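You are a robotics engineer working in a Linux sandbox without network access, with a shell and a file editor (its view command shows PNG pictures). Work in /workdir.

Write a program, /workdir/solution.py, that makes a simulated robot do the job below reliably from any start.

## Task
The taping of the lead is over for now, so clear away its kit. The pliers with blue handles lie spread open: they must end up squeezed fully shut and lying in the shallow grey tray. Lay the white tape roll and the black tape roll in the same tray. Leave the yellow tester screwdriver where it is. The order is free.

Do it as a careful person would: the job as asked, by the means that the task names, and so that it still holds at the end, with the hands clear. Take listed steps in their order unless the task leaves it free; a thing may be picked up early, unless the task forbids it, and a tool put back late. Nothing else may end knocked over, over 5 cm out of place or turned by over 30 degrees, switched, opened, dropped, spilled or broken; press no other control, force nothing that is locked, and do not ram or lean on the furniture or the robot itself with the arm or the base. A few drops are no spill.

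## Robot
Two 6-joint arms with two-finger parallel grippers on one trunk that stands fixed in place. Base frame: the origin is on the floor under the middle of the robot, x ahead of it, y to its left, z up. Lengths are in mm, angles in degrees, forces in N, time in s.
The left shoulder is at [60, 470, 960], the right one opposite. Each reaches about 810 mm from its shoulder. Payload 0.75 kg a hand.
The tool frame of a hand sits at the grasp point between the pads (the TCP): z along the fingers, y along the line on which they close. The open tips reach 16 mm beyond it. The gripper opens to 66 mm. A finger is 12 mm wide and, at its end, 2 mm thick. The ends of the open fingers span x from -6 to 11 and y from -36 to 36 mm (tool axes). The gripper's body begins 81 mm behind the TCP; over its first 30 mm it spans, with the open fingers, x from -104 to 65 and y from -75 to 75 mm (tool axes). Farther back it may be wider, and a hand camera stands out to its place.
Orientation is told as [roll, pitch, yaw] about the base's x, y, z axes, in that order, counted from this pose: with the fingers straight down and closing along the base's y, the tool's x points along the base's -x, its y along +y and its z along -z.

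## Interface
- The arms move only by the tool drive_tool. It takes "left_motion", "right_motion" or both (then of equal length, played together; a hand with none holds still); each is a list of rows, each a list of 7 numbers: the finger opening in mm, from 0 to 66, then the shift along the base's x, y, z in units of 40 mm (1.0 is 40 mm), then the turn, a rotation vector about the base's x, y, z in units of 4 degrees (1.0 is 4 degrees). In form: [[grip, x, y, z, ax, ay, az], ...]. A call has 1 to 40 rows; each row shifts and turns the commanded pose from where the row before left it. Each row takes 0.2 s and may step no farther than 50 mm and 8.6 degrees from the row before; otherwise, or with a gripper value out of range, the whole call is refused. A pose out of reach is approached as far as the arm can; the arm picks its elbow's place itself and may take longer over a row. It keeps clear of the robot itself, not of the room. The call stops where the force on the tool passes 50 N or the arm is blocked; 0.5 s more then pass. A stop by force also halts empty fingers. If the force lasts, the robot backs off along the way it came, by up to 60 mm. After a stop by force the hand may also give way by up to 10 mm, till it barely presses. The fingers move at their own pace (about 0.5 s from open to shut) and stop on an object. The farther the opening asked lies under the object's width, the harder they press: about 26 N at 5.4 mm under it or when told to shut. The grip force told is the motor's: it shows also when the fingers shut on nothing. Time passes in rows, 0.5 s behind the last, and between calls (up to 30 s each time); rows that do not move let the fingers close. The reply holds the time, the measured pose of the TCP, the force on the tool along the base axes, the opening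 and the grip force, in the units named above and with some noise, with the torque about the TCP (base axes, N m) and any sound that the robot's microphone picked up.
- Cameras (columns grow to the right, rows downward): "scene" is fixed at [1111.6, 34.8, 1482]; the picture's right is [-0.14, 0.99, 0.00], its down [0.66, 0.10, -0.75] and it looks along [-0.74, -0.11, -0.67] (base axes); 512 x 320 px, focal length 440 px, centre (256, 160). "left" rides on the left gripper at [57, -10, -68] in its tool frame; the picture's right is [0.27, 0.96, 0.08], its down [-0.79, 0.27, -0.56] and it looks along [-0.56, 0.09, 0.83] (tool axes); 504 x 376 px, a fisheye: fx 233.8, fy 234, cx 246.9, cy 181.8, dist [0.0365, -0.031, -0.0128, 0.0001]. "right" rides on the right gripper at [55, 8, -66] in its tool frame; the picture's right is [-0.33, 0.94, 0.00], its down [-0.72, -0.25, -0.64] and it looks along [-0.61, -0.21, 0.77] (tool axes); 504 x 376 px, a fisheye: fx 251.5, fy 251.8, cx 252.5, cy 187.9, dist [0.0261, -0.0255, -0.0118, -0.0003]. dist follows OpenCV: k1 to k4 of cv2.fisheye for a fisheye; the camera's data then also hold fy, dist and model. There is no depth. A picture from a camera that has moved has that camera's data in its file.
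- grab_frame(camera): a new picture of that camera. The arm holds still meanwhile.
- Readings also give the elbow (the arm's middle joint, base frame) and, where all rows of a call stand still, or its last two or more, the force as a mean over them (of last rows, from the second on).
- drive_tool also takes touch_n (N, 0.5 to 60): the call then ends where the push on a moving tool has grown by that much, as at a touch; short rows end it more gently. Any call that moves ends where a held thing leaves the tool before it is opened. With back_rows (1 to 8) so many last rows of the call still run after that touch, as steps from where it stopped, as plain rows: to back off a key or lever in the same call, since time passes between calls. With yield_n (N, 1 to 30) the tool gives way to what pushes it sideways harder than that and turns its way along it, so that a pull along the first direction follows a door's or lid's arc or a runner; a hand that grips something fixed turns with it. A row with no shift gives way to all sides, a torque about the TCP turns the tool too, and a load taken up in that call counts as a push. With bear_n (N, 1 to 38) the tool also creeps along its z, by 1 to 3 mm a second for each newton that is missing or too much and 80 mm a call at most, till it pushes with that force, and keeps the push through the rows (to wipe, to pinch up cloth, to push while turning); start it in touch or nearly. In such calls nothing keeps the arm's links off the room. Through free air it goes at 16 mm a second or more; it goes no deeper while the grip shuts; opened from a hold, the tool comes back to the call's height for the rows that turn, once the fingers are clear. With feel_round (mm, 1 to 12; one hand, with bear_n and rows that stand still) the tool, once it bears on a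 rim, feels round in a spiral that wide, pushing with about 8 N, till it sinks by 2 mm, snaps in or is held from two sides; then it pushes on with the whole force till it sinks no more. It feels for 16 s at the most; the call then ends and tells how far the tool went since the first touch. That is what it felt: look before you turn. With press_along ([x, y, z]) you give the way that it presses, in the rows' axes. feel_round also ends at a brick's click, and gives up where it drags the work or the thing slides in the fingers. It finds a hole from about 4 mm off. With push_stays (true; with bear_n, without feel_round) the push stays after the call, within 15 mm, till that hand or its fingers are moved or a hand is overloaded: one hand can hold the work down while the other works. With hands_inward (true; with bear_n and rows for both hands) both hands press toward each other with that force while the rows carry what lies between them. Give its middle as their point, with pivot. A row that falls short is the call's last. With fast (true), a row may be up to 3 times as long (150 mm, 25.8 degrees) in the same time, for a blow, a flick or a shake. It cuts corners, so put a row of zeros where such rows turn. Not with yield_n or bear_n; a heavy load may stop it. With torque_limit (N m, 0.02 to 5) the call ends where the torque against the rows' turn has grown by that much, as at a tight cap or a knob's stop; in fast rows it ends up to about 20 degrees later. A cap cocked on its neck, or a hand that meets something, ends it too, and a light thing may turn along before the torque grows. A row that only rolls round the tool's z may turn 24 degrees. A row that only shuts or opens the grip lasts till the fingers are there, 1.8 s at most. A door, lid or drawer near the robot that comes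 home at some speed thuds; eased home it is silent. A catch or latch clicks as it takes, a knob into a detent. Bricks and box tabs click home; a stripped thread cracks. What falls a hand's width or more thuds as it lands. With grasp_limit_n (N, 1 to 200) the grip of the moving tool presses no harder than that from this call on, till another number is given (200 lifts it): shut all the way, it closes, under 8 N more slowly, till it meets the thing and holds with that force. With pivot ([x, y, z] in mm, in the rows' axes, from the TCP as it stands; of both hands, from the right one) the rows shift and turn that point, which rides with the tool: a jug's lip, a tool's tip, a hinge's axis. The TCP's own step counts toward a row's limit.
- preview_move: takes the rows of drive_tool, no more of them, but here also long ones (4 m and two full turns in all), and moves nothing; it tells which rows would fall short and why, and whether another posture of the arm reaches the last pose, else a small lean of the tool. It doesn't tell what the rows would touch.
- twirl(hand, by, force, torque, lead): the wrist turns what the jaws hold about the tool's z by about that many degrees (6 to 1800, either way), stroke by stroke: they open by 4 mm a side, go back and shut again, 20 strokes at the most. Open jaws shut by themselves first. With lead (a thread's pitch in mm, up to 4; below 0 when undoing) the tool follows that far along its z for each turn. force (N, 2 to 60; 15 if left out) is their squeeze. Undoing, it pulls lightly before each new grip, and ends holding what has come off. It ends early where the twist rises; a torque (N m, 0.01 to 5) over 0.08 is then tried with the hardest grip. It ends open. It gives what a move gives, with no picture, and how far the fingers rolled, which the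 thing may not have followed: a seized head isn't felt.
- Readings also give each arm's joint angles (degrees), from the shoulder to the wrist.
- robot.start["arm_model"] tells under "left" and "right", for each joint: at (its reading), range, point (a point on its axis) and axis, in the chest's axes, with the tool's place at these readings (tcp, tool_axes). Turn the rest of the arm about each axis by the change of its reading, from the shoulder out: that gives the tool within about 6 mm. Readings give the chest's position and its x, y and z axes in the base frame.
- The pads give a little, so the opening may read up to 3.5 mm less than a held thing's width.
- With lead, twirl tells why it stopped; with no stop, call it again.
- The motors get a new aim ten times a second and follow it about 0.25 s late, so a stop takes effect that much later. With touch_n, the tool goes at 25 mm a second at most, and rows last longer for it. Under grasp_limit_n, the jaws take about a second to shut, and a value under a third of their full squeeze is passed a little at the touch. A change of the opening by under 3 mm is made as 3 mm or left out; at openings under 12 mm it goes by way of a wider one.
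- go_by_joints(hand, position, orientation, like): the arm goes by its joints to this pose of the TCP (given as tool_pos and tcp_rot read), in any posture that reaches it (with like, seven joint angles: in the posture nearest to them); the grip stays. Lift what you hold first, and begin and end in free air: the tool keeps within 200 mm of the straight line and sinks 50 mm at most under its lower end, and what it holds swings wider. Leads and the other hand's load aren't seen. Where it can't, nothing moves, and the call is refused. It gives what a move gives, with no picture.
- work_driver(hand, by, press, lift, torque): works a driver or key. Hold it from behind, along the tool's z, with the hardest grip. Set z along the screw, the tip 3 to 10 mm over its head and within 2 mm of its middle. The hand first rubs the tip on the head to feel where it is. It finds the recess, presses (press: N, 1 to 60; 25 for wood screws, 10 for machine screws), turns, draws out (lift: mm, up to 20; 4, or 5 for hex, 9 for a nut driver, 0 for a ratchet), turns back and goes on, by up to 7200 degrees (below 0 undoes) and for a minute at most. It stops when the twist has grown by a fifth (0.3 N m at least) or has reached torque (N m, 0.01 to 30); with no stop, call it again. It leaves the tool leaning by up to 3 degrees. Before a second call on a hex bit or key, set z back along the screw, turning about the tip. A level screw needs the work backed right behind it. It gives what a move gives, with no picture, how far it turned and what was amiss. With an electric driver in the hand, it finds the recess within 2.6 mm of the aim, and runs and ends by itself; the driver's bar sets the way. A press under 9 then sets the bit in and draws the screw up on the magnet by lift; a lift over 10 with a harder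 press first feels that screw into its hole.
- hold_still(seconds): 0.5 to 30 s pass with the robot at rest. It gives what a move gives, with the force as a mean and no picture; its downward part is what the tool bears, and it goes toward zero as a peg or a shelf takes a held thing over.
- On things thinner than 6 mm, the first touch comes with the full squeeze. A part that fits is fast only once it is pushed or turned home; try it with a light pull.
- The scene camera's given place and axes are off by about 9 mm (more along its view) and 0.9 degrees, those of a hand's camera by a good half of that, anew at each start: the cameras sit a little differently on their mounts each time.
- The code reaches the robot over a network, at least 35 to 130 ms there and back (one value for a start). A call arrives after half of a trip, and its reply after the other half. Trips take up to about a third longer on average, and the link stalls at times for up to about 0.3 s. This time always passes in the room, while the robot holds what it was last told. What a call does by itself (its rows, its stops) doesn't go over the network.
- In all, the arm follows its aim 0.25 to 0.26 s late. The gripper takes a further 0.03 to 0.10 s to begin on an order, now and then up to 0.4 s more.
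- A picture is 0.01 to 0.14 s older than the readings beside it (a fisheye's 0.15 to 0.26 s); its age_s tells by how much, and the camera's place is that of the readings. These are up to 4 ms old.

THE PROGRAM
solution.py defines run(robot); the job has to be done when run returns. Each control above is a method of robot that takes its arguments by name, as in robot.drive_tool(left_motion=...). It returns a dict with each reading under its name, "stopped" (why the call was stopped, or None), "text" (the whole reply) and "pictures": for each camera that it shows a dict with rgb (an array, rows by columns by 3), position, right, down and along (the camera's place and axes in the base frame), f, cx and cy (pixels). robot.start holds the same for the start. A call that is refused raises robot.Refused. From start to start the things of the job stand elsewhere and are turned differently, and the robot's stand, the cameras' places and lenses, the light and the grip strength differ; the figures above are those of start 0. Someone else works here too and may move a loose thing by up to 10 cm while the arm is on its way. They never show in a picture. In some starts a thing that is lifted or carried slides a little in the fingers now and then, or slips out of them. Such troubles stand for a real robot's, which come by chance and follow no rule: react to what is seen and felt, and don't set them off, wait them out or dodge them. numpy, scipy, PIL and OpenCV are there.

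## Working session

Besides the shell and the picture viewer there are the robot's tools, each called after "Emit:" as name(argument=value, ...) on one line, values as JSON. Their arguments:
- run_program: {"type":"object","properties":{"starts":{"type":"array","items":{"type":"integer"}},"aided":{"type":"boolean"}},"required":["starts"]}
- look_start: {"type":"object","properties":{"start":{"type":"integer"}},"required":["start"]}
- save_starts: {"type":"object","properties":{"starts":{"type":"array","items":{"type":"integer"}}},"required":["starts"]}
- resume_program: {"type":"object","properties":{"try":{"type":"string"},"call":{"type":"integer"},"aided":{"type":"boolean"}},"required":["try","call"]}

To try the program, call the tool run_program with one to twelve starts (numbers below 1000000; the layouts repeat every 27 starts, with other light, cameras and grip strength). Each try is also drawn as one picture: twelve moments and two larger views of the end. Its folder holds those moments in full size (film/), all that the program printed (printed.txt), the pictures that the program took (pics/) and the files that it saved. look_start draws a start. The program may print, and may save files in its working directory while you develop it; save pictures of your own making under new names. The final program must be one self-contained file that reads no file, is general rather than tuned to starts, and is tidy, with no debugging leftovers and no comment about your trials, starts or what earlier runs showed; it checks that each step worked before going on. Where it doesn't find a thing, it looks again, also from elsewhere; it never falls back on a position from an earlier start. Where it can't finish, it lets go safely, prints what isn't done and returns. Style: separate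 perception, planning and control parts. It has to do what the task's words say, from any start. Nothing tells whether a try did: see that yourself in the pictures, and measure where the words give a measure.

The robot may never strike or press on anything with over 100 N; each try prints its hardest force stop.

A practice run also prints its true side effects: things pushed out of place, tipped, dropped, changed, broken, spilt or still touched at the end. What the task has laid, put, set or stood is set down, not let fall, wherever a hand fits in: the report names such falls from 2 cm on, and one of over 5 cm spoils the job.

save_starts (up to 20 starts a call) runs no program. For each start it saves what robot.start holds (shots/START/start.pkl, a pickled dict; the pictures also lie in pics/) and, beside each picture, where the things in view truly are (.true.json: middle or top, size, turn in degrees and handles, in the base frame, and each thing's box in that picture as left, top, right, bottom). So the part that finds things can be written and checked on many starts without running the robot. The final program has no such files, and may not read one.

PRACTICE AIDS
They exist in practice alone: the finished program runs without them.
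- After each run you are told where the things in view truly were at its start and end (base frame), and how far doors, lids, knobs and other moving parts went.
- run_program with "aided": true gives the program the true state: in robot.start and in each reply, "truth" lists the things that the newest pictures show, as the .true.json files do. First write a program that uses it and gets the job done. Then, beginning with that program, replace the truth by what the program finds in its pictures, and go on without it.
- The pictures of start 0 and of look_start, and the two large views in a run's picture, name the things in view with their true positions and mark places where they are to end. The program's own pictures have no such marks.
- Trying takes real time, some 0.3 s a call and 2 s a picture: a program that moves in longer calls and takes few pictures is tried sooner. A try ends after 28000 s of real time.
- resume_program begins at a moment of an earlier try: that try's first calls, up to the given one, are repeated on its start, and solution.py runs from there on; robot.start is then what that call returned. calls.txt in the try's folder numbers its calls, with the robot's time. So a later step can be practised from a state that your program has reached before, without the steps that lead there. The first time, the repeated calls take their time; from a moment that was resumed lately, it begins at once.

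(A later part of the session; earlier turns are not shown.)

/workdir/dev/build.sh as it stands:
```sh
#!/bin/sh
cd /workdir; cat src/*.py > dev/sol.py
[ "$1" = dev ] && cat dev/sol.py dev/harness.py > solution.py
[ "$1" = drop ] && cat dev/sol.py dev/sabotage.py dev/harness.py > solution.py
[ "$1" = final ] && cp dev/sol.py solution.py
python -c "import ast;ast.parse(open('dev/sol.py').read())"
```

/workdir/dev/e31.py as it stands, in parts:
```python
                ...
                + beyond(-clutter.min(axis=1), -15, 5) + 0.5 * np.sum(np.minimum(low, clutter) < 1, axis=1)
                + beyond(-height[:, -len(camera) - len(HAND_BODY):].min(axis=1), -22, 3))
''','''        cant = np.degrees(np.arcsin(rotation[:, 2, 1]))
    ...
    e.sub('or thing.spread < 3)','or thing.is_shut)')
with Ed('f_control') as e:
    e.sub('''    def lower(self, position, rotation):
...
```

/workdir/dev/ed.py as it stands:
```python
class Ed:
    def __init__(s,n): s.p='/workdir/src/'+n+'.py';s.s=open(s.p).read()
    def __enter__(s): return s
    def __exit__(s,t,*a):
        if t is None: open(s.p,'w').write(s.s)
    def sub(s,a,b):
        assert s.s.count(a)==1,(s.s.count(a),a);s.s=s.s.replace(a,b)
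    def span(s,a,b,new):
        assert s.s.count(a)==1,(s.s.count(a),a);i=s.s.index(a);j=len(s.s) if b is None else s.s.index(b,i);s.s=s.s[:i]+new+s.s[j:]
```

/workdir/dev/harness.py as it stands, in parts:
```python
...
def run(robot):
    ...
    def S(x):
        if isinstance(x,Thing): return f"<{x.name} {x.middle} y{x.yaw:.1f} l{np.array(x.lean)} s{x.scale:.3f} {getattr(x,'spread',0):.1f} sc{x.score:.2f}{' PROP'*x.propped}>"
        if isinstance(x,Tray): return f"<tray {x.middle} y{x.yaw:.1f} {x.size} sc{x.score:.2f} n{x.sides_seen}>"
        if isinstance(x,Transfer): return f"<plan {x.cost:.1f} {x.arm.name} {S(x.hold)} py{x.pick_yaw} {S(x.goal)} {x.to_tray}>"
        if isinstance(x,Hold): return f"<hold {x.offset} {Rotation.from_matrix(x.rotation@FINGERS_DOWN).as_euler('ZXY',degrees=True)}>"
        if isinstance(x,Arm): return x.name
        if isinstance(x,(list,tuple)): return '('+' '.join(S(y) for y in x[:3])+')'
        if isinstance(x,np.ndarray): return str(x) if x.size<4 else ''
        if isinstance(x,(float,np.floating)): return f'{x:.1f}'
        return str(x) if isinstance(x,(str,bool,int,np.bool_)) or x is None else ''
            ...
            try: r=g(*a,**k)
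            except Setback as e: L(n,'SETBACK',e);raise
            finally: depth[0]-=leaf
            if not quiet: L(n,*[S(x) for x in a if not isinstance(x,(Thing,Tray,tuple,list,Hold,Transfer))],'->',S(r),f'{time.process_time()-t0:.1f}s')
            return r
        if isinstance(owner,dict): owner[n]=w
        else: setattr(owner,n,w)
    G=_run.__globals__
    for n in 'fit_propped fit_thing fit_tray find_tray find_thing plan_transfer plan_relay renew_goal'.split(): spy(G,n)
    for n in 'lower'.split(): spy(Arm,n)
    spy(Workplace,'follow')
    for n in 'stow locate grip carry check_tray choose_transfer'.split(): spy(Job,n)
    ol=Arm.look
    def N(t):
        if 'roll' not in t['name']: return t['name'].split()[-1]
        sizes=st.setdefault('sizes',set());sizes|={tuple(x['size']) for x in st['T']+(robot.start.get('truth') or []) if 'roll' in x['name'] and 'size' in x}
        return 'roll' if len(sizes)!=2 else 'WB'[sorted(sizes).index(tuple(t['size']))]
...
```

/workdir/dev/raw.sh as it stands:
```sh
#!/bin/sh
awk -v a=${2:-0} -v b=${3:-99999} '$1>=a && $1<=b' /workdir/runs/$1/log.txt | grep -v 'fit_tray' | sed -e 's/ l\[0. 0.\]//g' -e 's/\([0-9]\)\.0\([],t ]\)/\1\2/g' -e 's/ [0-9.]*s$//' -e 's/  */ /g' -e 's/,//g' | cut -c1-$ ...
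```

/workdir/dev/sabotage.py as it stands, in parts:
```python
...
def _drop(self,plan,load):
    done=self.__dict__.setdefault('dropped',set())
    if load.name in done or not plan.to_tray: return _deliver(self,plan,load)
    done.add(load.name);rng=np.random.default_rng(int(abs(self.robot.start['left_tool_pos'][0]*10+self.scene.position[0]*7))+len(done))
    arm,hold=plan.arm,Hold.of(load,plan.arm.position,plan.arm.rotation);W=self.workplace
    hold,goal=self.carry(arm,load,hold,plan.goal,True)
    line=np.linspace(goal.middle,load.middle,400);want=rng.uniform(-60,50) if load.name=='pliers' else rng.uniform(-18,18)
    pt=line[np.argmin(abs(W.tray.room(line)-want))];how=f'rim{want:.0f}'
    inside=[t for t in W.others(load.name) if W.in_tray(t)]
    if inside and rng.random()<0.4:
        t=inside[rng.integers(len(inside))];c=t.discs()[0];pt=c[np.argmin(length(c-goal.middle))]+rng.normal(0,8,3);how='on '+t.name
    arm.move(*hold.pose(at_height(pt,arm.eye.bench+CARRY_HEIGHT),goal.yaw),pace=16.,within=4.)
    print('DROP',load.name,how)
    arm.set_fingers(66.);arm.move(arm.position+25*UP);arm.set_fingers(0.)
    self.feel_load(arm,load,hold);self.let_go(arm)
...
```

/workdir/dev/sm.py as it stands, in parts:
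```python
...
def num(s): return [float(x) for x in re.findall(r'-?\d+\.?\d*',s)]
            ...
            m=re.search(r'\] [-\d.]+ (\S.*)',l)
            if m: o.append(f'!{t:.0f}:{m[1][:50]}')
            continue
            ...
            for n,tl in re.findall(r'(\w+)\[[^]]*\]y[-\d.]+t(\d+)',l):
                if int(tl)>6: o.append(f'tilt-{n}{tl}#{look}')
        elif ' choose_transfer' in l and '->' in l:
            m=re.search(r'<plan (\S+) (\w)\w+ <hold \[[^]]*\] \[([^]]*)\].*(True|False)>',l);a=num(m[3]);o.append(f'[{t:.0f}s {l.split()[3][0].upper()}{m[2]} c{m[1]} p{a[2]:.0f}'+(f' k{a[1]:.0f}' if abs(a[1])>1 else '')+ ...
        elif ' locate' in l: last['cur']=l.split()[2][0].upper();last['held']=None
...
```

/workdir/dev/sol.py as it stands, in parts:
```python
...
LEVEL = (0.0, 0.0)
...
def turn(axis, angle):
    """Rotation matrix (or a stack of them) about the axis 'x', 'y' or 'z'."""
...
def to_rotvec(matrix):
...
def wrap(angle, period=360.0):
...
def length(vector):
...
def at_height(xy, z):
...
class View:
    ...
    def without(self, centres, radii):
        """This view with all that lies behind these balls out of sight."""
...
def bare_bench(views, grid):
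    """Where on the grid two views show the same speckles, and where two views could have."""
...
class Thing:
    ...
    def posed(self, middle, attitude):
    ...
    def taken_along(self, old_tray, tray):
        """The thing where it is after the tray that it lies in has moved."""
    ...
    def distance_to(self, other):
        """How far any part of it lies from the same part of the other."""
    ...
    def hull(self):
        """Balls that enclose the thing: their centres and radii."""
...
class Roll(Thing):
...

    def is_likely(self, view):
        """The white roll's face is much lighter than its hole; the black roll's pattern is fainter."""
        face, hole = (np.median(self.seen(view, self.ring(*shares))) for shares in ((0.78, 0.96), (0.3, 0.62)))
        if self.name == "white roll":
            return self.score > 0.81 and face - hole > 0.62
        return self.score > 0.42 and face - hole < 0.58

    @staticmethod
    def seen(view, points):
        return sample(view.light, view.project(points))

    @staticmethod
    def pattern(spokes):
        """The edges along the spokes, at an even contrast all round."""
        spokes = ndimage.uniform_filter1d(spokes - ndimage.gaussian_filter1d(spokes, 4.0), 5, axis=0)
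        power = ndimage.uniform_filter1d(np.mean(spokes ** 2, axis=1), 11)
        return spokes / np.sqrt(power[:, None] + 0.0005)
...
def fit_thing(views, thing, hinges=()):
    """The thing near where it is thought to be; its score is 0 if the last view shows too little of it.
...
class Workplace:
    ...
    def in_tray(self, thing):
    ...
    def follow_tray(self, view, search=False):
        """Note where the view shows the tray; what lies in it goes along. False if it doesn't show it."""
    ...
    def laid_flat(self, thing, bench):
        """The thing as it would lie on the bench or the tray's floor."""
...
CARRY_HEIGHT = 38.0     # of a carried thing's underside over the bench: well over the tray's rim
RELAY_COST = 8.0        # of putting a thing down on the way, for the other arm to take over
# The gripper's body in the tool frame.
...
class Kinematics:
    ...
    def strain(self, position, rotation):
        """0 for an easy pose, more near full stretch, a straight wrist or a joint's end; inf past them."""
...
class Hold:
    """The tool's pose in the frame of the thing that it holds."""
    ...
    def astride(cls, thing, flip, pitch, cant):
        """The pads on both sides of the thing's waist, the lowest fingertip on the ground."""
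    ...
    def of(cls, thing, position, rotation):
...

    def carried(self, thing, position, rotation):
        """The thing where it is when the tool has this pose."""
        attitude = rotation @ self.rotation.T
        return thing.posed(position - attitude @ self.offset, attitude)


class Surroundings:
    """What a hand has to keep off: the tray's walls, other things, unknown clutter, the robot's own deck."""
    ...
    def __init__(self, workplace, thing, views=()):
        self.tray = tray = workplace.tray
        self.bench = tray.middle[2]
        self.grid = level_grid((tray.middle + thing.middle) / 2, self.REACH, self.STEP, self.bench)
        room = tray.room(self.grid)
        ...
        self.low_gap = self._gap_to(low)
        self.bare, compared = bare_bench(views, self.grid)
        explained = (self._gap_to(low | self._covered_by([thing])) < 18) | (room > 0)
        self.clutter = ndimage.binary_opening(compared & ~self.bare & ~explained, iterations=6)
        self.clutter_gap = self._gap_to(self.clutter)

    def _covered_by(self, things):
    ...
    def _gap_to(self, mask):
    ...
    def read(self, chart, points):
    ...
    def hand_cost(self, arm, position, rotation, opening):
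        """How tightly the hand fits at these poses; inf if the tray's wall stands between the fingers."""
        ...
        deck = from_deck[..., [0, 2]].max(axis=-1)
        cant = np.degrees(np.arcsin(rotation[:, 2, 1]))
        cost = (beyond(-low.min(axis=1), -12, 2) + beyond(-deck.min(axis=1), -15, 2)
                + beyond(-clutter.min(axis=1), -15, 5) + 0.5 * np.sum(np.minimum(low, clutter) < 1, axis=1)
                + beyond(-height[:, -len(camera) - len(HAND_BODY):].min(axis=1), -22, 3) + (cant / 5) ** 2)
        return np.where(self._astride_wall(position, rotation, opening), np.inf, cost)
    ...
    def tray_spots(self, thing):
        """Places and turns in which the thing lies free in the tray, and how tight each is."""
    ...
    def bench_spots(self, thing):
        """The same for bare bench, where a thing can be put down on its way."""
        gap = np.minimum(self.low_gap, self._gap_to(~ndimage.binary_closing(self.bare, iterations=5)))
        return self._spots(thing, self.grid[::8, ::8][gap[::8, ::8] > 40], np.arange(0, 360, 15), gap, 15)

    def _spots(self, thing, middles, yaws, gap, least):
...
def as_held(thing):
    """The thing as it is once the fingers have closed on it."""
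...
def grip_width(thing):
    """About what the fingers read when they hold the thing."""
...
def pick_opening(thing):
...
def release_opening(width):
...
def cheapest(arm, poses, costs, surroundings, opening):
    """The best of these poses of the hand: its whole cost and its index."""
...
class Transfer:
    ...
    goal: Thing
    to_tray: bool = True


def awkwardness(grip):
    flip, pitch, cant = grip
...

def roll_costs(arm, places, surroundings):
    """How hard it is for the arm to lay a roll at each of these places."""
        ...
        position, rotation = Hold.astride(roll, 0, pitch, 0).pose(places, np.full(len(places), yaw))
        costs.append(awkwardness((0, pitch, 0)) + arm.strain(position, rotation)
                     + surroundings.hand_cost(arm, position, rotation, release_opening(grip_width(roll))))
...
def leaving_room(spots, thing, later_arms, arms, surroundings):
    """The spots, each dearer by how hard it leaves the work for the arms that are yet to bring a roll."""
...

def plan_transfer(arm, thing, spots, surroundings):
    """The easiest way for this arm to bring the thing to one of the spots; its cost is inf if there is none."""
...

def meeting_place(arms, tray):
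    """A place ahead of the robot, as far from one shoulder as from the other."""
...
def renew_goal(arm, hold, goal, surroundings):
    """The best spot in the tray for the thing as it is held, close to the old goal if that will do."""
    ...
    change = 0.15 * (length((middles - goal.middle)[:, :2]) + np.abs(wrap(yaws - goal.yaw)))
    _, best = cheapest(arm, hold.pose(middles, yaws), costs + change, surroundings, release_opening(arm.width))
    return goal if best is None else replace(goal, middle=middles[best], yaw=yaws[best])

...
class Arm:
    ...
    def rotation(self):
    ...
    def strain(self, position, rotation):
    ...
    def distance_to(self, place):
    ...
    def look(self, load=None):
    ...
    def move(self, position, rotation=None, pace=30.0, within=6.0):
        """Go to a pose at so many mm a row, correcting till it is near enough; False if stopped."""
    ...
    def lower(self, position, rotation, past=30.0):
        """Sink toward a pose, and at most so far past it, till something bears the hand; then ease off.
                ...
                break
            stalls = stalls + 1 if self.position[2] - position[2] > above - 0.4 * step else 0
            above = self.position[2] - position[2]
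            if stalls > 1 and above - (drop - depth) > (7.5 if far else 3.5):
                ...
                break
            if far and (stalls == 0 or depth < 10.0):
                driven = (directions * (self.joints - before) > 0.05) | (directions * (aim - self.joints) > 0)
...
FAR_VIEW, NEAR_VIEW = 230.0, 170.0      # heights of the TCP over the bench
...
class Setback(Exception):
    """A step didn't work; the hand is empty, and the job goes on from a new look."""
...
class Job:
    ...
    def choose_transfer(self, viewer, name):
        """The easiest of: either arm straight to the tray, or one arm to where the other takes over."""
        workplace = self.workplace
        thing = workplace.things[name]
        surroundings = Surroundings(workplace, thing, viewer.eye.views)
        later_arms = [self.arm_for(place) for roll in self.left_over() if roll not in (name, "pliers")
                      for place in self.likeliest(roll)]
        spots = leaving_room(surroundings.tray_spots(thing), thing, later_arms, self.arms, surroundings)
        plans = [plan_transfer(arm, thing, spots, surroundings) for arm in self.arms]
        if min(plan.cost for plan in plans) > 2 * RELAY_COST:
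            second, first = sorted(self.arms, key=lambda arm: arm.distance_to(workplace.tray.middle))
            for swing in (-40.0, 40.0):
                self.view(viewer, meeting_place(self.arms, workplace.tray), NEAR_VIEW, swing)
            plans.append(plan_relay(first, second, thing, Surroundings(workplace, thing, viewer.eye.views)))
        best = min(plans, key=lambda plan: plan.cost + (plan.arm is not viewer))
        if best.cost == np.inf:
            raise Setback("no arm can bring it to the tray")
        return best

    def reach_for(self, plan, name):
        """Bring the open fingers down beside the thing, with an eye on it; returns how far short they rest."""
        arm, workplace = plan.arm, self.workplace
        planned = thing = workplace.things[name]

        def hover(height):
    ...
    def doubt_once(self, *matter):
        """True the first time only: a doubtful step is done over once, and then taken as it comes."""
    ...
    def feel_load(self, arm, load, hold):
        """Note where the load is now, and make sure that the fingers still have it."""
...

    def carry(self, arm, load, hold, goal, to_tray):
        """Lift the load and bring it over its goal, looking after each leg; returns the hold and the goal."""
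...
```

```bash
cd /workdir/dev && cat > e33.py <<'EOF'
from ed import Ed
with Ed('f_control') as e:
    e.sub('''            stalls = stalls + 1 if self.position[2] - position[2] > above - 0.4 * step else 0
''','''            stalls = stalls + 1 if depth > 8.0 and self.position[2] - position[2] > above - 0.4 * step else 0
''')
    e.sub('if far and (stalls == 0 or depth < 10.0):','if far and stalls == 0:')
with Ed('e_plan') as e:
    e.sub('''        cant = np.degrees(np.arcsin(rotation[:, 2, 1]))
''','')
    e.sub(', -22, 3) + (cant / 5) ** 2)',', -22, 3))')
    e.sub('''RELAY_COST = 8.0 ''','''SLIDE_HEIGHT = 3.0      # the same for a thing that is only shifted a little
SAFE_CANT = 5.0         # with the pads farther off level, the higher one may slip over a handle
RELAY_COST = 8.0 ''')
    e.sub('''    def carried(self, thing, position, rotation):''','''    def heeled(self, angle):
        """Stands in for this hold where the thing is tipped about its length by this angle."""
        return Hold(turn("x", angle) @ self.offset, turn("x", angle) @ self.rotation)

    def carried(self, thing, position, rotation):''')
    e.sub('''        self.bare, compared = bare_bench(views, self.grid)
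        explained = (self._gap_to(low | self._covered_by([thing])) < 18) | (room > 0)
        self.clutter = ndimage.binary_opening(compared & ~self.bare & ~explained, iterations=6)
        self.clutter_gap = self._gap_to(self.clutter)
''','''        bare, compared = bare_bench(views, self.grid)
        self.bare = (bare | (self._gap_to(self._covered_by([thing])) < 18)) & (room < 0)
        explained = self.bare | (self.low_gap < 18) | (room > 0)
        self.clutter_gap = self._gap_to(ndimage.binary_opening(compared & ~explained, iterations=6))
''')
    e.sub('''        return self._spots(thing, self.grid[::8, ::8][gap[::8, ::8] > 40], np.arange(0, 360, 15), gap, 15)
''','''        return self._spots(thing, self.grid[::8, ::8][gap[::8, ::8] > 30], thing.yaw + np.arange(0, 360, 15), gap, 10)
''')
    e.sub('''    to_tray: bool = True
''','''    to_tray: bool = True
    height: float = CARRY_HEIGHT
''')
    e.span('def awkwardness(grip):','def roll_costs','''def cant_of(rotation):
    """How far off level the line is on which the fingers close."""
    return np.abs(np.degrees(np.arcsin(rotation[..., 2, 1])))


def awkwardness(flip, pitch, cant):
    return flip / 90 + (pitch / 15) ** 2 + (cant / 2.2) ** 2


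''')
    e.sub('awkwardness((0, pitch, 0))','awkwardness(0, pitch, 0)')
    e.span('def plan_transfer(','def meeting_place','''def grips(arm, thing, surroundings):
    """For each pitch of the hand, the easiest grip on the thing: its cost, its hold and the thing's yaw."""
    if isinstance(thing, Roll):
        yaws, flips, pitches, cants = np.arange(0.0, 360.0, 10.0), [0], range(-20, 45, 5), [0]
    else:
        yaws, flips, pitches, cants = np.array([thing.yaw]), [0, 180], range(-25, 40, 5), range(-12, 13, 3)
    for flip, pitch in product(flips, pitches):
        choices = []
        for cant in cants:
            hold = Hold.astride(thing, flip, pitch, cant)
            poses = hold.pose(thing.middle, yaws, thing.lean)
            costs = awkwardness(flip, pitch, cant_of(poses[1]))
            cost, best = cheapest(arm, poses, costs, surroundings, pick_opening(thing))
            choices.append((cost, hold, yaws[best or 0]))
        yield min(choices, key=lambda choice: choice[0])


def plan_transfer(arm, thing, spots, surroundings, heels=(0, 5, -5, 10, -10)):
    """The easiest way for this arm to bring the thing to one of the spots; its cost is inf if there is none."""
    middles, yaws, costs = spots
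    best = Transfer(np.inf, arm, None, 0.0, thing)
    choices = sorted(grips(arm, thing, surroundings), key=lambda choice: choice[0])
    for heel, (cost, hold, pick_yaw) in product(heels if isinstance(thing, Pliers) else [0], choices):
        cost += (heel / 4) ** 2
        if cost >= best.cost:
            continue
        cost, spot = cheapest(arm, hold.heeled(heel).pose(middles, yaws), cost + costs,
                              surroundings, release_opening(grip_width(thing)))
        if cost >= best.cost:
            continue
        goal = as_held(thing).posed(middles[spot], turn("z", yaws[spot]) @ turn("x", heel))
        height = surroundings.bench + CARRY_HEIGHT
        way = arm.kinematics.way(hold.pose(at_height(thing.middle, height), pick_yaw),
                                 hold.pose(at_height(goal.middle, height), goal.yaw, goal.lean),
                                 np.linspace(0.1, 0.9, 9), loaded=True)
        cost += np.mean(arm.strain(*way) + surroundings.hand_cost(arm, *way, grip_width(thing)))
        if cost < best.cost:
            best = Transfer(cost, arm, hold, pick_yaw, goal)
    return best


def handy_for(arm, thing, spots):
    """The spots, each dearer by how hard it is for this arm to grip the thing squarely there."""
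    middles, yaws, costs = spots
    flips = (0, 90, 180, 270) if isinstance(thing, Roll) else (0, 180)
    strains = [arm.strain(*Hold.astride(thing, flip, pitch, 0).pose(middles, yaws)) + pitch / 15
               for flip, pitch in product(flips, (0, 15, 25))]
    return middles, yaws, costs + np.min(strains, axis=0)


def plan_relay(first, second, thing, surroundings):
    """The first arm's part in bringing the thing to the tray by way of a spot that both arms reach."""
    plan = plan_transfer(first, thing, handy_for(second, thing, surroundings.bench_spots(thing)), surroundings)
    rest = plan_transfer(second, replace(plan.goal, lean=LEVEL), surroundings.tray_spots(thing), surroundings)
    return replace(plan, cost=plan.cost + rest.cost + RELAY_COST, to_tray=False)


def plan_slide(arm, thing, surroundings):
    """A short way along the bench, to where the arm gets a safer grip on the thing."""
    middles, yaws, costs = handy_for(arm, thing, surroundings.bench_spots(thing))
    change = length((middles - thing.middle)[:, :2]) + np.abs(wrap(yaws - thing.yaw))
    spots = (middles, yaws, np.where(change < 80.0, costs + change / 20.0, np.inf))
    return replace(plan_transfer(arm, thing, spots, surroundings, heels=[0]), to_tray=False, height=SLIDE_HEIGHT)


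''')
    e.sub('''    _, best = cheapest(arm, hold.pose(middles, yaws), costs + change, surroundings, release_opening(arm.width))
''','''    poses = hold.pose(middles, yaws, goal.lean)
    _, best = cheapest(arm, poses, costs + change, surroundings, release_opening(arm.width))
''')
with Ed('g_job') as e:
    e.span('''        spots = leaving_room(''','''    def reach_for''','''        spots = leaving_room(surroundings.tray_spots(thing), thing, later_arms, self.arms, surroundings)
        plans = [plan_transfer(arm, thing, spots, surroundings) for arm in self.arms]
        second, first = sorted(self.arms, key=lambda arm: arm.distance_to(workplace.tray.middle))
        first_grip = min(cost for cost, _, _ in grips(first, thing, surroundings))
        if min(plan.cost for plan in plans) > first_grip + 1.5 * RELAY_COST:
            for swing in (-40.0, 40.0):
                self.view(viewer, meeting_place(self.arms, workplace.tray), NEAR_VIEW, swing)
            plans.append(plan_relay(first, second, thing, Surroundings(workplace, thing, viewer.eye.views)))
        best = min(plans, key=lambda plan: plan.cost + (plan.arm is not viewer))
        if best.cost == np.inf:
            raise Setback("no arm can bring it to the tray")
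        if cant_of(best.hold.rotation) > SAFE_CANT and not thing.propped and self.doubt_once(name, "cant"):
            slide = plan_slide(best.arm, thing, surroundings)
            return slide if slide.cost < np.inf else best
        return best

''')
    e.sub('''        """The easiest of: either arm straight to the tray, or one arm to where the other takes over."""
''','''        """The easiest of: either arm straight to the tray, or one arm to where the other takes over.

        If that needs a grip too canted for lifting, the thing is first slid to a better place.
        """
''')
    e.span('''    def carry(self''','''    @staticmethod
    def let_go''','''    def carry(self, plan, load):
        """Lift the load and bring it over its goal, looking after each leg; returns the plan as it then stands."""
        arm, hold, goal, workplace = plan.arm, plan.hold, plan.goal, self.workplace
        load = hold.carried(load, arm.position, arm.rotation)
        pose = hold.pose(at_height(load.middle, arm.eye.bench + plan.height), load.yaw)
        for _ in range(12):
            arm.move(*pose, pace=16.0, within=3.0)
            self.feel_load(arm, load, hold)
            view = arm.look(hold.carried(load, arm.position, arm.rotation))
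            load = hold.carried(load, arm.position, arm.rotation)
            if isinstance(load, Pliers):
                seen = as_held(fit_thing([view], load, hinges=view.rotation[None, :2, 1]))
                if seen.is_sure and seen.distance_to(load) > 10.0:
                    load, hold = seen, Hold.of(seen, arm.position, arm.rotation)
            if plan.to_tray:
                tray = workplace.tray
                workplace.follow_tray(view.without(*load.hull()), search=workplace.in_tray(load))
                goal = renew_goal(arm, hold, goal.taken_along(tray, workplace.tray), Surroundings(workplace, load))
            pose = hold.pose(at_height(goal.middle, view.bench + plan.height), goal.yaw, goal.lean)
            shift, spin = length(pose[0] - arm.position), length(to_rotvec(pose[1] @ arm.rotation.T))
            if shift < 10.0 and spin < 6.0:
                break
            legs = np.ceil(max(shift / 130.0, spin / 70.0))
            pose = [part[0] for part in arm.kinematics.way((arm.position, arm.rotation), pose, [1 / legs], loaded=True)]
        arm.move(*pose, pace=16.0, within=3.0)
        self.feel_load(arm, load, hold)
        return replace(plan, hold=hold, goal=goal)

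    def set_down(self, plan, load):
        """Lower the load till it is borne; False if that is so high up that it must rest on something."""
        arm, goal = plan.arm, plan.goal
        ground = self.workplace.laid_flat(goal, arm.eye.bench).middle
        above = arm.lower(*plan.hold.pose(ground, goal.yaw, goal.lean))
        self.feel_load(arm, load, plan.hold)
        return above < (18.0 if isinstance(load, Pliers) else 12.0)

    def deliver(self, plan, load):
        """Lay the load at its goal or, if something lies in the way there, back where it came from."""
        arm = plan.arm
        plan = self.carry(replace(plan, hold=Hold.of(load, arm.position, arm.rotation)), load)
        if not self.set_down(plan, load) and self.doubt_once(load.name, "landing"):
            self.set_down(self.carry(replace(plan, goal=load, to_tray=False), load), load)
        self.let_go(arm)

''')
p='/workdir/dev/sabotage.py';s=open(p).read()
s=s.replace("hold,goal=self.carry(arm,load,hold,plan.goal,True)","plan=self.carry(replace(plan,hold=hold),load);hold,goal=plan.hold,plan.goal")
open(p,'w').write(s)
p='/workdir/dev/harness.py';s=open(p).read()
s=s.replace("{S(x.goal)} {x.to_tray}>","{S(x.goal)} h{x.height:.0f} {x.to_tray}>").replace("py{x.pick_yaw}","py{x.pick_yaw:.0f}").replace("plan_relay renew_goal","plan_relay plan_slide renew_goal")
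open(p,'w').write(s)
p='/workdir/dev/sm.py';s=open(p).read()
s=s.replace("(' relay' if m[4]=='False' else '')","(' slide' if ' h3 ' in l else ' relay' if m[4]=='False' else '')+(lambda h:f' heel{h:.0f}'*int(h>1))(np.linalg.norm(num(re.search(r' l\\[([^]]*)',l)[1])))")
s=s.replace("if int(tl)>6: o.append(f'tilt-{n}{tl}#{look}')","if int(tl)>max(6,last.get('tl'+n,0)+3): o.append(f'tilt-{n[0]}{tl}#{look}');last['tl'+n]=int(tl)\n                if int(tl)<3: last['tl'+n]=0")
s=s.replace("o.append(f'!{t:.0f}:{m[1][:50]}')","o.append(f'!{t:.0f}:'+('left-tool' if 'left the tool' in l else m[1][:50]))")
open(p,'w').write(s)
EOF
python e33.py && ./build.sh dev && wc -l sol.py
```

```text
1818 sol.py
```

Emit:
run_program(starts=[42,69,96,43,97,47,74,50], aided=true)

```text
start 42: the program ran to its end; ended at 294 s after 208 calls; force stops 0; side effects: none; picture: runs/016_start42/film.png
truly, at the start (base frame, mm): pliers handle middle [651.0, 379.0, 767.0], turned to 25.0 degrees (shut 0.0, open 32.0); combination pliers middle [696.0, 361.0, 768.0], turned 63.0 degrees; bench tray top [551.0, 563.0, 763.0], turned -57.0 degrees; insulating tape roll middle [399.0, 647.0, 769.0], turned 137.0 degrees; insulating tape roll middle [491.0, 815.0, 769.0], turned 152.0 degrees; bench tray middle [551.0, 563.0, 771.0], turned -57.0 degrees
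truly, at the end (base frame, mm): pliers handle middle [699.0, 362.0, 767.0], turned to 0.6 degrees (shut 0.0, open 32.0); combination pliers middle [717.0, 345.0, 768.0], turned 65.0 degrees; bench tray top [550.0, 565.0, 763.0], turned -57.0 degrees; insulating tape roll middle [496.0, 579.0, 772.0], turned 66.0 degrees; insulating tape roll middle [587.0, 598.0, 772.0], turned 126.0 degrees; bench tray middle [550.0, 565.0, 771.0], turned -57.0 degrees
truly, parts that move: pliers handle turns from 0 (shut) to 32 (open) degrees: 25 at the start, -0 to 25 on the way, 0.6 at the end; top parts chest drawer slides from 0 (shut) to 474 (open) mm: 0 at the start, 0 to 0 on the way, 0 at the end; second parts chest drawer slides from 0 (shut) to 474 (open) mm: 0 at the start, 0 to 0 on the way, 0 at the end; socket one switch turns from -22 (shut) to 22 (open) degrees: -22 at the start, -22 to -22 on the way, -22 at the end; socket two switch turns from -22 (shut) to 22 (open) degrees: -22 at the start, -22 to -22 on the way, -22 at the end; bulb holder switch turns from -22 (shut) to 22 (open) degrees: -22 at the start, -22 to -22 on the way, -22 at the end; third parts chest drawer slides from 0 (shut) to 474 (open) mm: 0 at the start, 0 to 0 on the way, 0 at the end
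left arm: stopped in row 2 (left hand): the held thing left the tool; the commanded pose is now the measured one
pliers: slipped out of the fingers
left arm: stopped in row 3 (left hand): the held thing left the tool; the commanded pose is now the measured one
pliers: no firm grip
pliers: no arm can bring it to the tray
pliers: no arm can bring it to the tray
pliers: no arm can bring it to the tray
pliers: no arm can bring it to the tray
pliers: no arm can bring it to the tray
pliers: no arm can bring it to the tray
Not done: pliers
t 293.7 looks 45

start 69: the program ran to its end; ended at 311 s after 224 calls; force stops 0; side effects: none; picture: runs/016_start69/film.png
truly, at the start (base frame, mm): pliers handle middle [651.0, 379.0, 767.0], turned to 25.0 degrees (shut 0.0, open 32.0); combination pliers middle [696.0, 361.0, 768.0], turned 63.0 degrees; bench tray top [551.0, 563.0, 763.0], turned -57.0 degrees; insulating tape roll middle [399.0, 647.0, 769.0], turned 137.0 degrees; insulating tape roll middle [491.0, 815.0, 769.0], turned 152.0 degrees; bench tray middle [551.0, 563.0, 771.0], turned -57.0 degrees
truly, at the end (base frame, mm): pliers handle middle [735.0, 340.0, 767.0], turned to 0.0 degrees (shut 0.0, open 32.0); combination pliers middle [751.0, 322.0, 768.0], turned 62.0 degrees; bench tray top [551.0, 567.0, 763.0], turned -57.0 degrees; insulating tape roll middle [502.0, 576.0, 772.0], turned 174.0 degrees; insulating tape roll middle [581.0, 592.0, 772.0], turned 130.0 degrees; bench tray middle [551.0, 567.0, 771.0], turned -57.0 degrees
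truly, parts that move: pliers handle turns from 0 (shut) to 32 (open) degrees: 25 at the start, 0 to 25 on the way, 0 at the end; top parts chest drawer slides from 0 (shut) to 474 (open) mm: 0 at the start, 0 to 0 on the way, 0 at the end; socket one switch turns from -22 (shut) to 22 (open) degrees: -22 at the start, -22 to -22 on the way, -22 at the end; second parts chest drawer slides from 0 (shut) to 474 (open) mm: 0 at the start, 0 to 0 on the way, 0 at the end; socket two switch turns from -22 (shut) to 22 (open) degrees: -22 at the start, -22 to -22 on the way, -22 at the end; bulb holder switch turns from -22 (shut) to 22 (open) degrees: -22 at the start, -22 to -22 on the way, -22 at the end; top tool chest drawer slides from 0 (shut) to 474 (open) mm: 0 at the start, 0 to 0 on the way, 0 at the end; third parts chest drawer slides from 0 (shut) to 474 (open) mm: 0 at the start, 0 to 0 on the way, 0 at the end
pliers: no firm grip
pliers: no firm grip
pliers: no firm grip
pliers: no arm can bring it to the tray
pliers: no arm can bring it to the tray
pliers: no arm can bring it to the tray
pliers: no arm can bring it to the tray
pliers: no arm can bring it to the tray
Not done: pliers
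t 310.9 looks 45

start 96: the program ran to its end; ended at 267 s after 206 calls; force stops 0; side effects: none; picture: runs/016_start96/film.png
truly, at the start (base frame, mm): pliers handle middle [651.0, 379.0, 767.0], turned to 25.0 degrees (shut 0.0, open 32.0); combination pliers middle [696.0, 361.0, 768.0], turned 63.0 degrees; bench tray top [551.0, 563.0, 763.0], turned -57.0 degrees; insulating tape roll middle [399.0, 647.0, 769.0], turned 137.0 degrees; insulating tape roll middle [491.0, 815.0, 769.0], turned 152.0 degrees; bench tray middle [551.0, 563.0, 771.0], turned -57.0 degrees
truly, at the end (base frame, mm): pliers handle middle [545.0, 574.0, 770.0], turned to 0.0 degrees (shut 0.0, open 32.0); combination pliers middle [537.0, 552.0, 771.0], turned -2.0 degrees; bench tray top [548.0, 567.0, 763.0], turned -57.0 degrees; insulating tape roll middle [510.0, 495.0, 772.0], turned 80.0 degrees; insulating tape roll middle [589.0, 636.0, 772.0], turned 175.0 degrees; bench tray middle [548.0, 567.0, 771.0], turned -57.0 degrees
truly, parts that move: pliers handle turns from 0 (shut) to 32 (open) degrees: 25 at the start, -0 to 25 on the way, 0 at the end; top parts chest drawer slides from 0 (shut) to 474 (open) mm: 0 at the start, 0 to 0 on the way, 0 at the end; socket one switch turns from -22 (shut) to 22 (open) degrees: -22 at the start, -22 to -22 on the way, -22 at the end; second parts chest drawer slides from 0 (shut) to 474 (open) mm: 0 at the start, 0 to 0 on the way, 0 at the end; socket two switch turns from -22 (shut) to 22 (open) degrees: -22 at the start, -22 to -22 on the way, -22 at the end; bulb holder switch turns from -22 (shut) to 22 (open) degrees: -22 at the start, -22 to -22 on the way, -22 at the end;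 top tool chest drawer slides from 0 (shut) to 474 (open) mm: 0 at the start, 0 to 0 on the way, 0 at the end; third parts chest drawer slides from 0 (shut) to 474 (open) mm: 0 at the start, 0 to 0 on the way, 0 at the end
The shut pliers and both rolls lie in the tray.
t 266.6 looks 37

start 43: the program ran to its end; ended at 261 s after 180 calls; force stops 0; side effects: none; picture: runs/016_start43/film.png
truly, at the start (base frame, mm): pliers handle middle [339.0, -298.0, 704.0], turned to 25.0 degrees (shut 0.0, open 32.0); combination pliers middle [296.0, -311.0, 704.0], turned -78.0 degrees; bench tray top [378.0, 77.0, 700.0], turned -107.0 degrees; insulating tape roll middle [353.0, 252.0, 705.0], turned -136.0 degrees; insulating tape roll middle [387.0, 324.0, 705.0], turned -86.0 degrees; bench tray middle [378.0, 77.0, 708.0], turned -107.0 degrees; light bulb middle [609.0, 187.0, 723.0], turned -130.0 degrees; hand lamp holder middle [650.0, 146.0, 716.0], turned -130.0 degrees
truly, at the end (base frame, mm): pliers handle middle [376.0, 83.0, 707.0], turned to 0.0 degrees (shut 0.0, open 32.0); combination pliers middle [377.0, 61.0, 707.0], turned 22.0 degrees; bench tray top [378.0, 77.0, 700.0], turned -107.0 degrees; insulating tape roll middle [418.0, 11.0, 708.0], turned 32.0 degrees; insulating tape roll middle [346.0, 122.0, 708.0], turned -144.0 degrees; socket one switch middle [568.0, 376.0, 759.0], turned to -22.0 degrees (shut -22.0, open 22.0)
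truly, parts that move: pliers handle turns from 0 (shut) to 32 (open) degrees: 25 at the start, -0 to 25 on the way, 0 at the end; socket one switch turns from -22 (shut) to 22 (open) degrees: -22 at the start, -22 to -22 on the way, -22 at the end; socket two switch turns from -22 (shut) to 22 (open) degrees: -22 at the start, -22 to -22 on the way, -22 at the end; bulb holder switch turns from -22 (shut) to 22 (open) degrees: -22 at the start, -22 to -22 on the way, -22 at the end; battery tester slider slides from 0 (shut) to 12 (open) mm: 0 at the start, 0 to 0 on the way, 0 at the end; main breaker turns from -32 (shut) to 32 (open) degrees: 32 at the start, 32 to 32 on the way, 32 at the end
The shut pliers and both rolls lie in the tray.
t 261.4 looks 36

start 97: the program ran to its end; ended at 229 s after 168 calls; force stops 0; side effects: none; picture: runs/016_start97/film.png
truly, at the start (base frame, mm): pliers handle middle [339.0, -298.0, 704.0], turned to 25.0 degrees (shut 0.0, open 32.0); combination pliers middle [296.0, -311.0, 704.0], turned -78.0 degrees; bench tray top [378.0, 77.0, 700.0], turned -107.0 degrees; insulating tape roll middle [353.0, 252.0, 705.0], turned -136.0 degrees; insulating tape roll middle [387.0, 324.0, 705.0], turned -86.0 degrees; bench tray middle [378.0, 77.0, 708.0], turned -107.0 degrees; light bulb middle [609.0, 187.0, 723.0], turned -130.0 degrees; hand lamp holder middle [650.0, 146.0, 716.0], turned -130.0 degrees; hand lamp lead middle [762.0, -17.0, 701.0]
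truly, at the end (base frame, mm): pliers handle middle [362.0, 90.0, 707.0], turned to 0.0 degrees (shut 0.0, open 32.0); combination pliers middle [363.0, 68.0, 707.0], turned 21.0 degrees; bench tray top [379.0, 77.0, 700.0], turned -108.0 degrees; insulating tape roll middle [412.0, 22.0, 708.0], turned 135.0 degrees; insulating tape roll middle [324.0, 131.0, 708.0], turned -143.0 degrees; socket one switch middle [568.0, 376.0, 759.0], turned to -22.0 degrees (shut -22.0, open 22.0)
truly, parts that move: pliers handle turns from 0 (shut) to 32 (open) degrees: 25 at the start, -0 to 25 on the way, 0 at the end; socket one switch turns from -22 (shut) to 22 (open) degrees: -22 at the start, -22 to -22 on the way, -22 at the end; socket two switch turns from -22 (shut) to 22 (open) degrees: -22 at the start, -22 to -22 on the way, -22 at the end; battery tester slider slides from 0 (shut) to 12 (open) mm: 0 at the start, 0 to 0 on the way, 0 at the end; bulb holder switch turns from -22 (shut) to 22 (open) degrees: -22 at the start, -22 to -22 on the way, -22 at the end; main breaker turns from -32 (shut) to 32 (open) degrees: 32 at the start, 32 to 32 on the way, 32 at the end
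The shut pliers and both rolls lie in the tray.
t 229.3 looks 31

start 47: the program ran to its end; ended at 323 s after 229 calls; force stops 0; side effects: none; picture: runs/016_start47/film.png
truly, at the start (base frame, mm): pliers handle middle [509.0, -286.0, 721.0], turned to 25.0 degrees (shut 0.0, open 32.0); combination pliers middle [510.0, -331.0, 721.0], turned -2.0 degrees; bench tray top [413.0, -157.0, 717.0], turned -100.0 degrees; insulating tape roll middle [276.0, 8.0, 722.0], turned 61.0 degrees; insulating tape roll middle [450.0, 166.0, 722.0], turned -4.0 degrees; bench tray middle [413.0, -157.0, 725.0], turned -100.0 degrees; light bulb middle [591.0, 56.0, 740.0], turned -126.0 degrees; hand lamp holder middle [634.0, 18.0, 733.0], turned -126.0 degrees; socket two switch middle [540.0, 322.0, 777.0], turned to -22.0 degrees (shut -22.0, open 22.0)
truly, at the end (base frame, mm): pliers handle middle [420.0, -142.0, 724.0], turned to 0.0 degrees (shut 0.0, open 32.0); combination pliers middle [399.0, -150.0, 724.0], turned -51.0 degrees; bench tray top [414.0, -156.0, 717.0], turned -100.0 degrees; insulating tape roll middle [475.0, -122.0, 725.0], turned -85.0 degrees; insulating tape roll middle [354.0, -180.0, 725.0], turned -32.0 degrees
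truly, parts that move: pliers handle turns from 0 (shut) to 32 (open) degrees: 25 at the start, -0 to 25 on the way, 0 at the end; socket two switch turns from -22 (shut) to 22 (open) degrees: -22 at the start, -22 to -22 on the way, -22 at the end; battery tester slider slides from 0 (shut) to 12 (open) mm: 0 at the start, 0 to 0 on the way, 0 at the end; main breaker turns from -32 (shut) to 32 (open) degrees: 32 at the start, 32 to 32 on the way, 32 at the end; socket one switch turns from -22 (shut) to 22 (open) degrees: -22 at the start, -22 to -22 on the way, -22 at the end; bulb holder switch turns from -22 (shut) to 22 (open) degrees: -22 at the start, -22 to -22 on the way, -22 at the end
The shut pliers and both rolls lie in the tray.
t 323.1 looks 42

start 74: the program ran to its end; ended at 297 s after 222 calls; force stops 0; side effects: none; picture: runs/016_start74/film.png
truly, at the start (base frame, mm): pliers handle middle [509.0, -286.0, 721.0], turned to 25.0 degrees (shut 0.0, open 32.0); combination pliers middle [510.0, -331.0, 721.0], turned -2.0 degrees; bench tray top [413.0, -157.0, 717.0], turned -100.0 degrees; insulating tape roll middle [276.0, 8.0, 722.0], turned 61.0 degrees; insulating tape roll middle [450.0, 166.0, 722.0], turned -4.0 degrees; bench tray middle [413.0, -157.0, 725.0], turned -100.0 degrees; light bulb middle [591.0, 56.0, 740.0], turned -126.0 degrees; socket one switch middle [537.0, 241.0, 777.0], turned to -22.0 degrees (shut -22.0, open 22.0); hand lamp holder middle [634.0, 18.0, 733.0], turned -126.0 degrees
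truly, at the end (base frame, mm): pliers handle middle [405.0, -169.0, 724.0], turned to 0.0 degrees (shut 0.0, open 32.0); combination pliers middle [426.0, -162.0, 724.0], turned 129.0 degrees; bench tray top [414.0, -157.0, 717.0], turned -100.0 degrees; insulating tape roll middle [346.0, -186.0, 725.0], turned 122.0 degrees; insulating tape roll middle [468.0, -130.0, 725.0], turned -75.0 degrees; socket one switch middle [537.0, 241.0, 777.0], turned to -22.0 degrees (shut -22.0, open 22.0)
truly, parts that move: pliers handle turns from 0 (shut) to 32 (open) degrees: 25 at the start, -0 to 25 on the way, 0 at the end; socket one switch turns from -22 (shut) to 22 (open) degrees: -22 at the start, -22 to -22 on the way, -22 at the end; battery tester slider slides from 0 (shut) to 12 (open) mm: -0 at the start, -0 to -0 on the way, -0 at the end; bulb holder switch turns from -22 (shut) to 22 (open) degrees: -22 at the start, -22 to -22 on the way, -22 at the end; main breaker turns from -32 (shut) to 32 (open) degrees: 32 at the start, 32 to 32 on the way, 32 at the end; socket two switch turns from -22 (shut) to 22 (open) degrees: -22 at the start, -22 to -22 on the way, -22 at the end
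The shut pliers and both rolls lie in the tray.
t 297.4 looks 40

start 50: the program ran to its end; ended at 498 s after 300 calls; force stops 0; side effects: none; picture: runs/016_start50/film.png
truly, at the start (base frame, mm): pliers handle middle [355.0, -293.0, 774.0], turned to 25.0 degrees (shut 0.0, open 32.0); combination pliers middle [310.0, -314.0, 774.0], turned -70.0 degrees; bench tray top [536.0, -34.0, 769.0], turned 82.0 degrees; insulating tape roll middle [325.0, 106.0, 775.0], turned -66.0 degrees; insulating tape roll middle [408.0, 268.0, 775.0], turned -135.0 degrees; bench tray middle [536.0, -34.0, 778.0], turned 82.0 degrees; light bulb middle [702.0, 162.0, 795.0], turned -129.0 degrees; hand lamp holder middle [748.0, 118.0, 787.0], turned -129.0 degrees
truly, at the end (base frame, mm): pliers handle middle [539.0, -45.0, 777.0], turned to 0.0 degrees (shut 0.0, open 32.0); combination pliers middle [536.0, -21.0, 777.0], turned -153.0 degrees; bench tray top [537.0, -34.0, 769.0], turned 82.0 degrees; insulating tape roll middle [482.0, 18.0, 778.0], turned 61.0 degrees; insulating tape roll middle [336.0, 15.0, 775.0], turned -114.0 degrees; battery tester slider middle [459.0, 662.0, 793.0], slid to -0.0 (shut 0.0, open 13.0); battery tester middle [488.0, 695.0, 779.0], turned -95.0 degrees; socket one switch middle [652.0, 369.0, 835.0], turned to -22.0 degrees (shut -22.0, open 22.0)
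truly, parts that move: pliers handle turns from 0 (shut) to 32 (open) degrees: 25 at the start, -0 to 25.5 on the way, 0 at the end; battery tester slider slides from 0 (shut) to 13 (open) mm: -0 at the start, -0 to -0 on the way, -0 at the end; socket one switch turns from -22 (shut) to 22 (open) degrees: -22 at the start, -22 to -22 on the way, -22 at the end; socket two switch turns from -22 (shut) to 22 (open) degrees: -22 at the start, -22 to -22 on the way, -22 at the end; bulb holder switch turns from -22 (shut) to 22 (open) degrees: -22 at the start, -22 to -22 on the way, -22 at the end; top parts chest drawer slides from 0 (shut) to 485 (open) mm: 0 at the start, 0 to 0 on the way, 0 at the end; second parts chest drawer slides from 0 (shut) to 485 (open) mm: 0 at the start, 0 to 0 on the way, 0 at the end
pliers: the fingers didn't come to rest beside it
black roll: no longer where it was seen
black roll: no longer where it was seen
black roll: no longer where it was seen
black roll: no longer where it was seen
black roll: no longer where it was seen
black roll: no longer where it was seen
black roll: no longer where it was seen
Not done: black roll
t 497.9 looks 73
```

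```bash
cd /workdir/dev && python sm.py '016_*' | sed 's/ no arm can bring it to the t//g; s/ no longer where it was seen//g' | cut -c1-520; W=150 ./raw.sh 016_start42 55 112 | grep -v 'follow\|find_thing\|plan_tr' | sed 's/W\[399.*//'
```

```text
016_start42 [24s Pl c26.0 p-10 k-9 slide] L1.8 !56:left-tool **59s#7 slipped out of the fingers** [66s Pl c36.2 p-15 k-12] L1.3 !97:left-tool **100s#12 no firm grip** **113s#14** **120s#16** **128s#18** **136s#20** **144s#22** **152s#24** [163s Wl c0.2 p0] L0.4 L-1.6 [229s Bl c0.0 p0] L-1.2 L3.0
016_start43 [42s Pr c7.2 p-15] L1.5 L4.1 [123s Wl c1.3 p5] L1.3 L-2.4 [203s Bl c0.1 p0] L0.5 L-2.3
016_start47 [25s Pr c19.6 p-15 k3] L0.8 L-0.4 [91s Wr c0.6 p-5] L1.6 L-0.3 [196s Bl c8.2 p0 relay] L-0.8 L0.2 [262s Br c0.1 p0] L0.6 L4.2
016_start50 [24s Pr c5.6 p-10] L10.9 **49s#6 the fingers didn't come to r** [59s Pr c8.5 p25] L-0.5 L-0.8 [162s Wl c11.9 p-15] L1.7 L-0.6 [259s Bl c11.5 p5 relay] L-0.8 L1.9 [329s Br c3.7 p-25] **340s#46** [352s Br c3.5 p-25] **364s#50** [375s Br c3.4 p-25] **388s#54** [399s Br c3.1 p-20] **411s#58** [422s Br c3.5 p-25] **435s#62** [446s Br c3.6 p-25] **457s#66** [469s Br c3.5 p-25] **480s#70**
016_start69 [25s Pl c26.6 p-15 k-9 slide] L0.0 **60s#6 no firm grip** [71s Pl c35.2 p-15 k-12] L-1.3 **102s#10 no firm grip** [114s Pl c26.3 p-30 k-9] L-1.5 **144s#15 no firm grip** **152s#17** **160s#19** **168s#21** **176s#23** **184s#25** [196s Wl c0.1 p0] L-0.0 L-1.1 TRAY+3#32 [251s Bl c0.0 p0] L0.3 L-2.1
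016_start74 [24s Pr c25.3 p-20 k3] L0.5 L0.8 [97s Wr c0.3 p5] L0.5 L5.0 [174s Bl c8.1 p0 relay] L-3.9 L4.9 [239s Br c0.0 p0] L1.0 L-0.5
016_start96 [24s Pl c27.8 p-10 k-9 slide] L0.5 L1.0 [75s Pl c1.5 p-15] L0.2 L0.5 [143s Wl c0.2 p0] L-0.4 L-0.2 [207s Bl c0.1 p0] L-0.3 L0.4
016_start97 [26s Pr c8.7 p-10 heel5] L1.9 L4.7 [104s Wl c0.3 p-5] L-0.5 L0.1 [170s Bl c0.6 p5] L-1.0 L0.5
 55.5 . l 2 [674.1 355 792.4] [-9.7 -9.8 74.1] [-26.9 5.3 0] 0 stopped in row 2 (left hand): the held thing left the tool; the commanded pose is now t
 56.7 . l 3 [674 354.9 792.4] [-9.7 -9.8 74.1] [-21.5 5.4 -0.2] 0 
 59.1 . l 9 [677.4 351.6 873.3] [-10.1 -9.2 73.6] [0.2 0.2 -3.3] 0 
 59.1 carry SETBACK slipped out of the fingers
 59.1 stow SETBACK slipped out of the fingers
 63.9 . l 21 [581.3 336.1 1002.9] [-2 -9.1 -16.9] [7.7 -2.2 -3.9] 65.9 
 63.9 LOOK#8 left [ 581.3 336.1 1002.9] bench 760.3~5.4 [-0. -0.3 2.7] 0.4s now0 pliers[700 353 768]y72t0 
 63.9 fit_thing -> <pliers [688.3 340.8 760.3] y71.3 s1.056 -0.2 sc0.98>
 66.5 . l 7 [622.8 386.1 934.5] [0 -10 -11.6] [-24.3 3 -4.1] 65.9 
 66.5 LOOK#9 left [622.8 386.1 934.5] bench 759.2~4.1 [-0.1 0.1 2.6] 0.4s now0 pliers[700 353 768]y72t0 
 66.5 fit_thing -> <pliers [687.6 341. 759.2] y71.3 s1.064 -0.4 sc0.98>
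 66.5 locate pliers -> left
 66.5 choose_transfer left pliers -> <plan 36.2 left <hold [ 6.7 3.4 23.9] [ 0. -12. -15.]> py71 <pliers [527.8 565.2 762.2] y-7.4 s1.064 0 sc0.98> h3
 74.5 . l 20 [678.8 342.2 936.3] [-14.1 -16.7 71.4] [-30 8.9 -5.6] 56 
 76.6 . l 8 [671.7 344.1 861.3] [-12.2 -15 72.1] [6.9 -3.2 6.2] 56 
 76.6 LOOK#10 left [671.7 344.1 861.3] bench 758.7~2.8 [-0.4 -0.6 2.6] 0.3s now0 pliers[700 353 768]y72t0 
 76.6 fit_thing -> <pliers [687.9 343.1 758.7] y71.2 s1.062 0 sc0.98>
 78.9 . l 6 [672.4 346.9 805.5] [-10.9 -14.8 71.5] [-28.4 7.5 3.1] 56 
 80.1 . l 3 [679.7 344.5 812.6] [-11.7 -14.8 71.2] [-32.4 9 1.1] 56 
 81 . l 2 [676.7 346.2 806.2] [-11 -14.9 71.4] [31.9 -8.7 -5.8] 56 
 82.2 . l 3 [676.4 345.9 810.6] [-11.3 -14.9 71.6] [24.5 -6.5 -5.5] 56 
 82.2 LOOK#11 left [676.4 345.9 810.6] bench 759.7~1.8 [-0.4 -0.6 2.6] 0.3s now0 pliers[700 353 768]y72t0 
 82.2 fit_thing -> <pliers [687.8 343.2 759.7] y71.2 s1.055 0.3 sc0.96>
 83.7 . l 2 [680.1 344.6 817.8] [-12.1 -14.9 71.6] [-5 2.4 -7.2] 56 
 84.6 . l 2 [674.1 345.4 809.2] [-11.1 -15 71.6] [34.7 -10 -4.9] 56 
 85.6 . l 2 [678.2 343.9 812.2] [-11.8 -14.8 71.7] [-31.3 8.6 1.7] 56 
 85.6 LOOK#12 left [678.2 343.9 812.2] bench 758.6~1.9 [-0.4 -0.6 2.5] 0.4s now0 pliers[700 353 768]y72t0 
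 85.6 fit_thing -> <pliers [688.1 343.5 758.6] y71.2 s1.054 0.4 sc0.96>
 87 . l 1 [679.5 344.6 809.3] [-11.8 -14.8 71.8] [-30.9 7.4 1] 56 
 87.8 . l 1 [679.9 345 807.1] [-11.7 -14.8 71.8] [-17.7 4.1 3.6] 56 
 88.5 . l 1 [680.4 347.7 800] [-11.3 -14.9 71.3] [-29.6 6.9 2.2] 56 
 89.3 . l 1 [682 347.4 797.5] [-11.6 -14.9 71.3] [-29.8 7.3 2.2] 56 
 90.1 . l 1 [685.5 347.7 795.7] [-12 -14.9 71.4] [-31.8 8.3 2.5] 56 
 90.9 . l 1 [685 348.6 792.2] [-12 -14.7 71.9] [-29.9 7.2 1.6] 56 
 91.7 . l 1 [684 348.9 787.9] [-11.5 -14.6 71.8] [-29.7 8.1 3.2] 56 
 92.5 . l 1 [683.9 349.3 785.3] [-11.4 -14.6 71.8] [-27.8 6.1 5] 56 
 93.2 . l 1 [685 349.3 784.1] [-11.7 -14.6 71.8] [-25.9 6.8 3.4] 56 
 94 . l 1 [686.9 349.1 783.8] [-12 -14.7 71.8] [-33 7.7 5.1] 56.2 
 94.8 . l 1 [688.1 348.7 783.8] [-12.1 -14.7 71.7] [-32.9 7.3 7] 56.4 
 95.6 . l 1 [688.2 348.8 783.8] [-12.1 -14.7 71.7] [7.7 -1.7 3] 56 
 95.6 lower left [687.1 351. 782.5] -> 1.3
 97.3 . l 3 [690.5 349.9 791.8] [-12.9 -14.9 71.8] [5.4 -1.6 1.9] 0 stopped in row 3 (left hand): the held thing left the tool; the commanded pose is 
 98.5 . l 3 [690.5 349.9 791.9] [-12.9 -14.9 71.8] [5 -2.1 0] 10.1 
 100.3 . l 6 [692.4 349.1 824.3] [-13.3 -14.9 72.1] [-3.7 1 -8.4] 10.1 
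 100.3 grip SETBACK no firm grip
 100.3 stow SETBACK no firm grip
 102 . l 6 [693.5 348.7 890.9] [-14.5 -15 72.4] [-12.8 3.1 -5.4] 10.1 
 103.2 . l 3 [687.5 350.1 868.7] [-12.2 -14.8 71.6] [36.2 -9.2 -1.3] 10.1 
 104.4 . l 3 [690.9 349.2 882] [-13.6 -14.9 72.2] [30 -7.7 -0.2] 10.1 
 109.2 . l 21 [592.3 333 987.3] [-2 -7.7 -16.1] [12.7 -3.3 -3.7] 65.9 
 109.2 LOOK#13 left [592.3 333. 987.3] bench 757.8~5.2 [ 0. -0.1 2.8] 0.4s now0.6 pliers[717 345 768]y65t0 
 109.2 fit_thing -> <pliers [682.9 343. 757.8] y73.9 s1.007 -9.6 sc0.32>
 109.2 fit_thing -> <pliers [704.7 335. 757.8] y65 s1.063 0.4 sc0.98>
```

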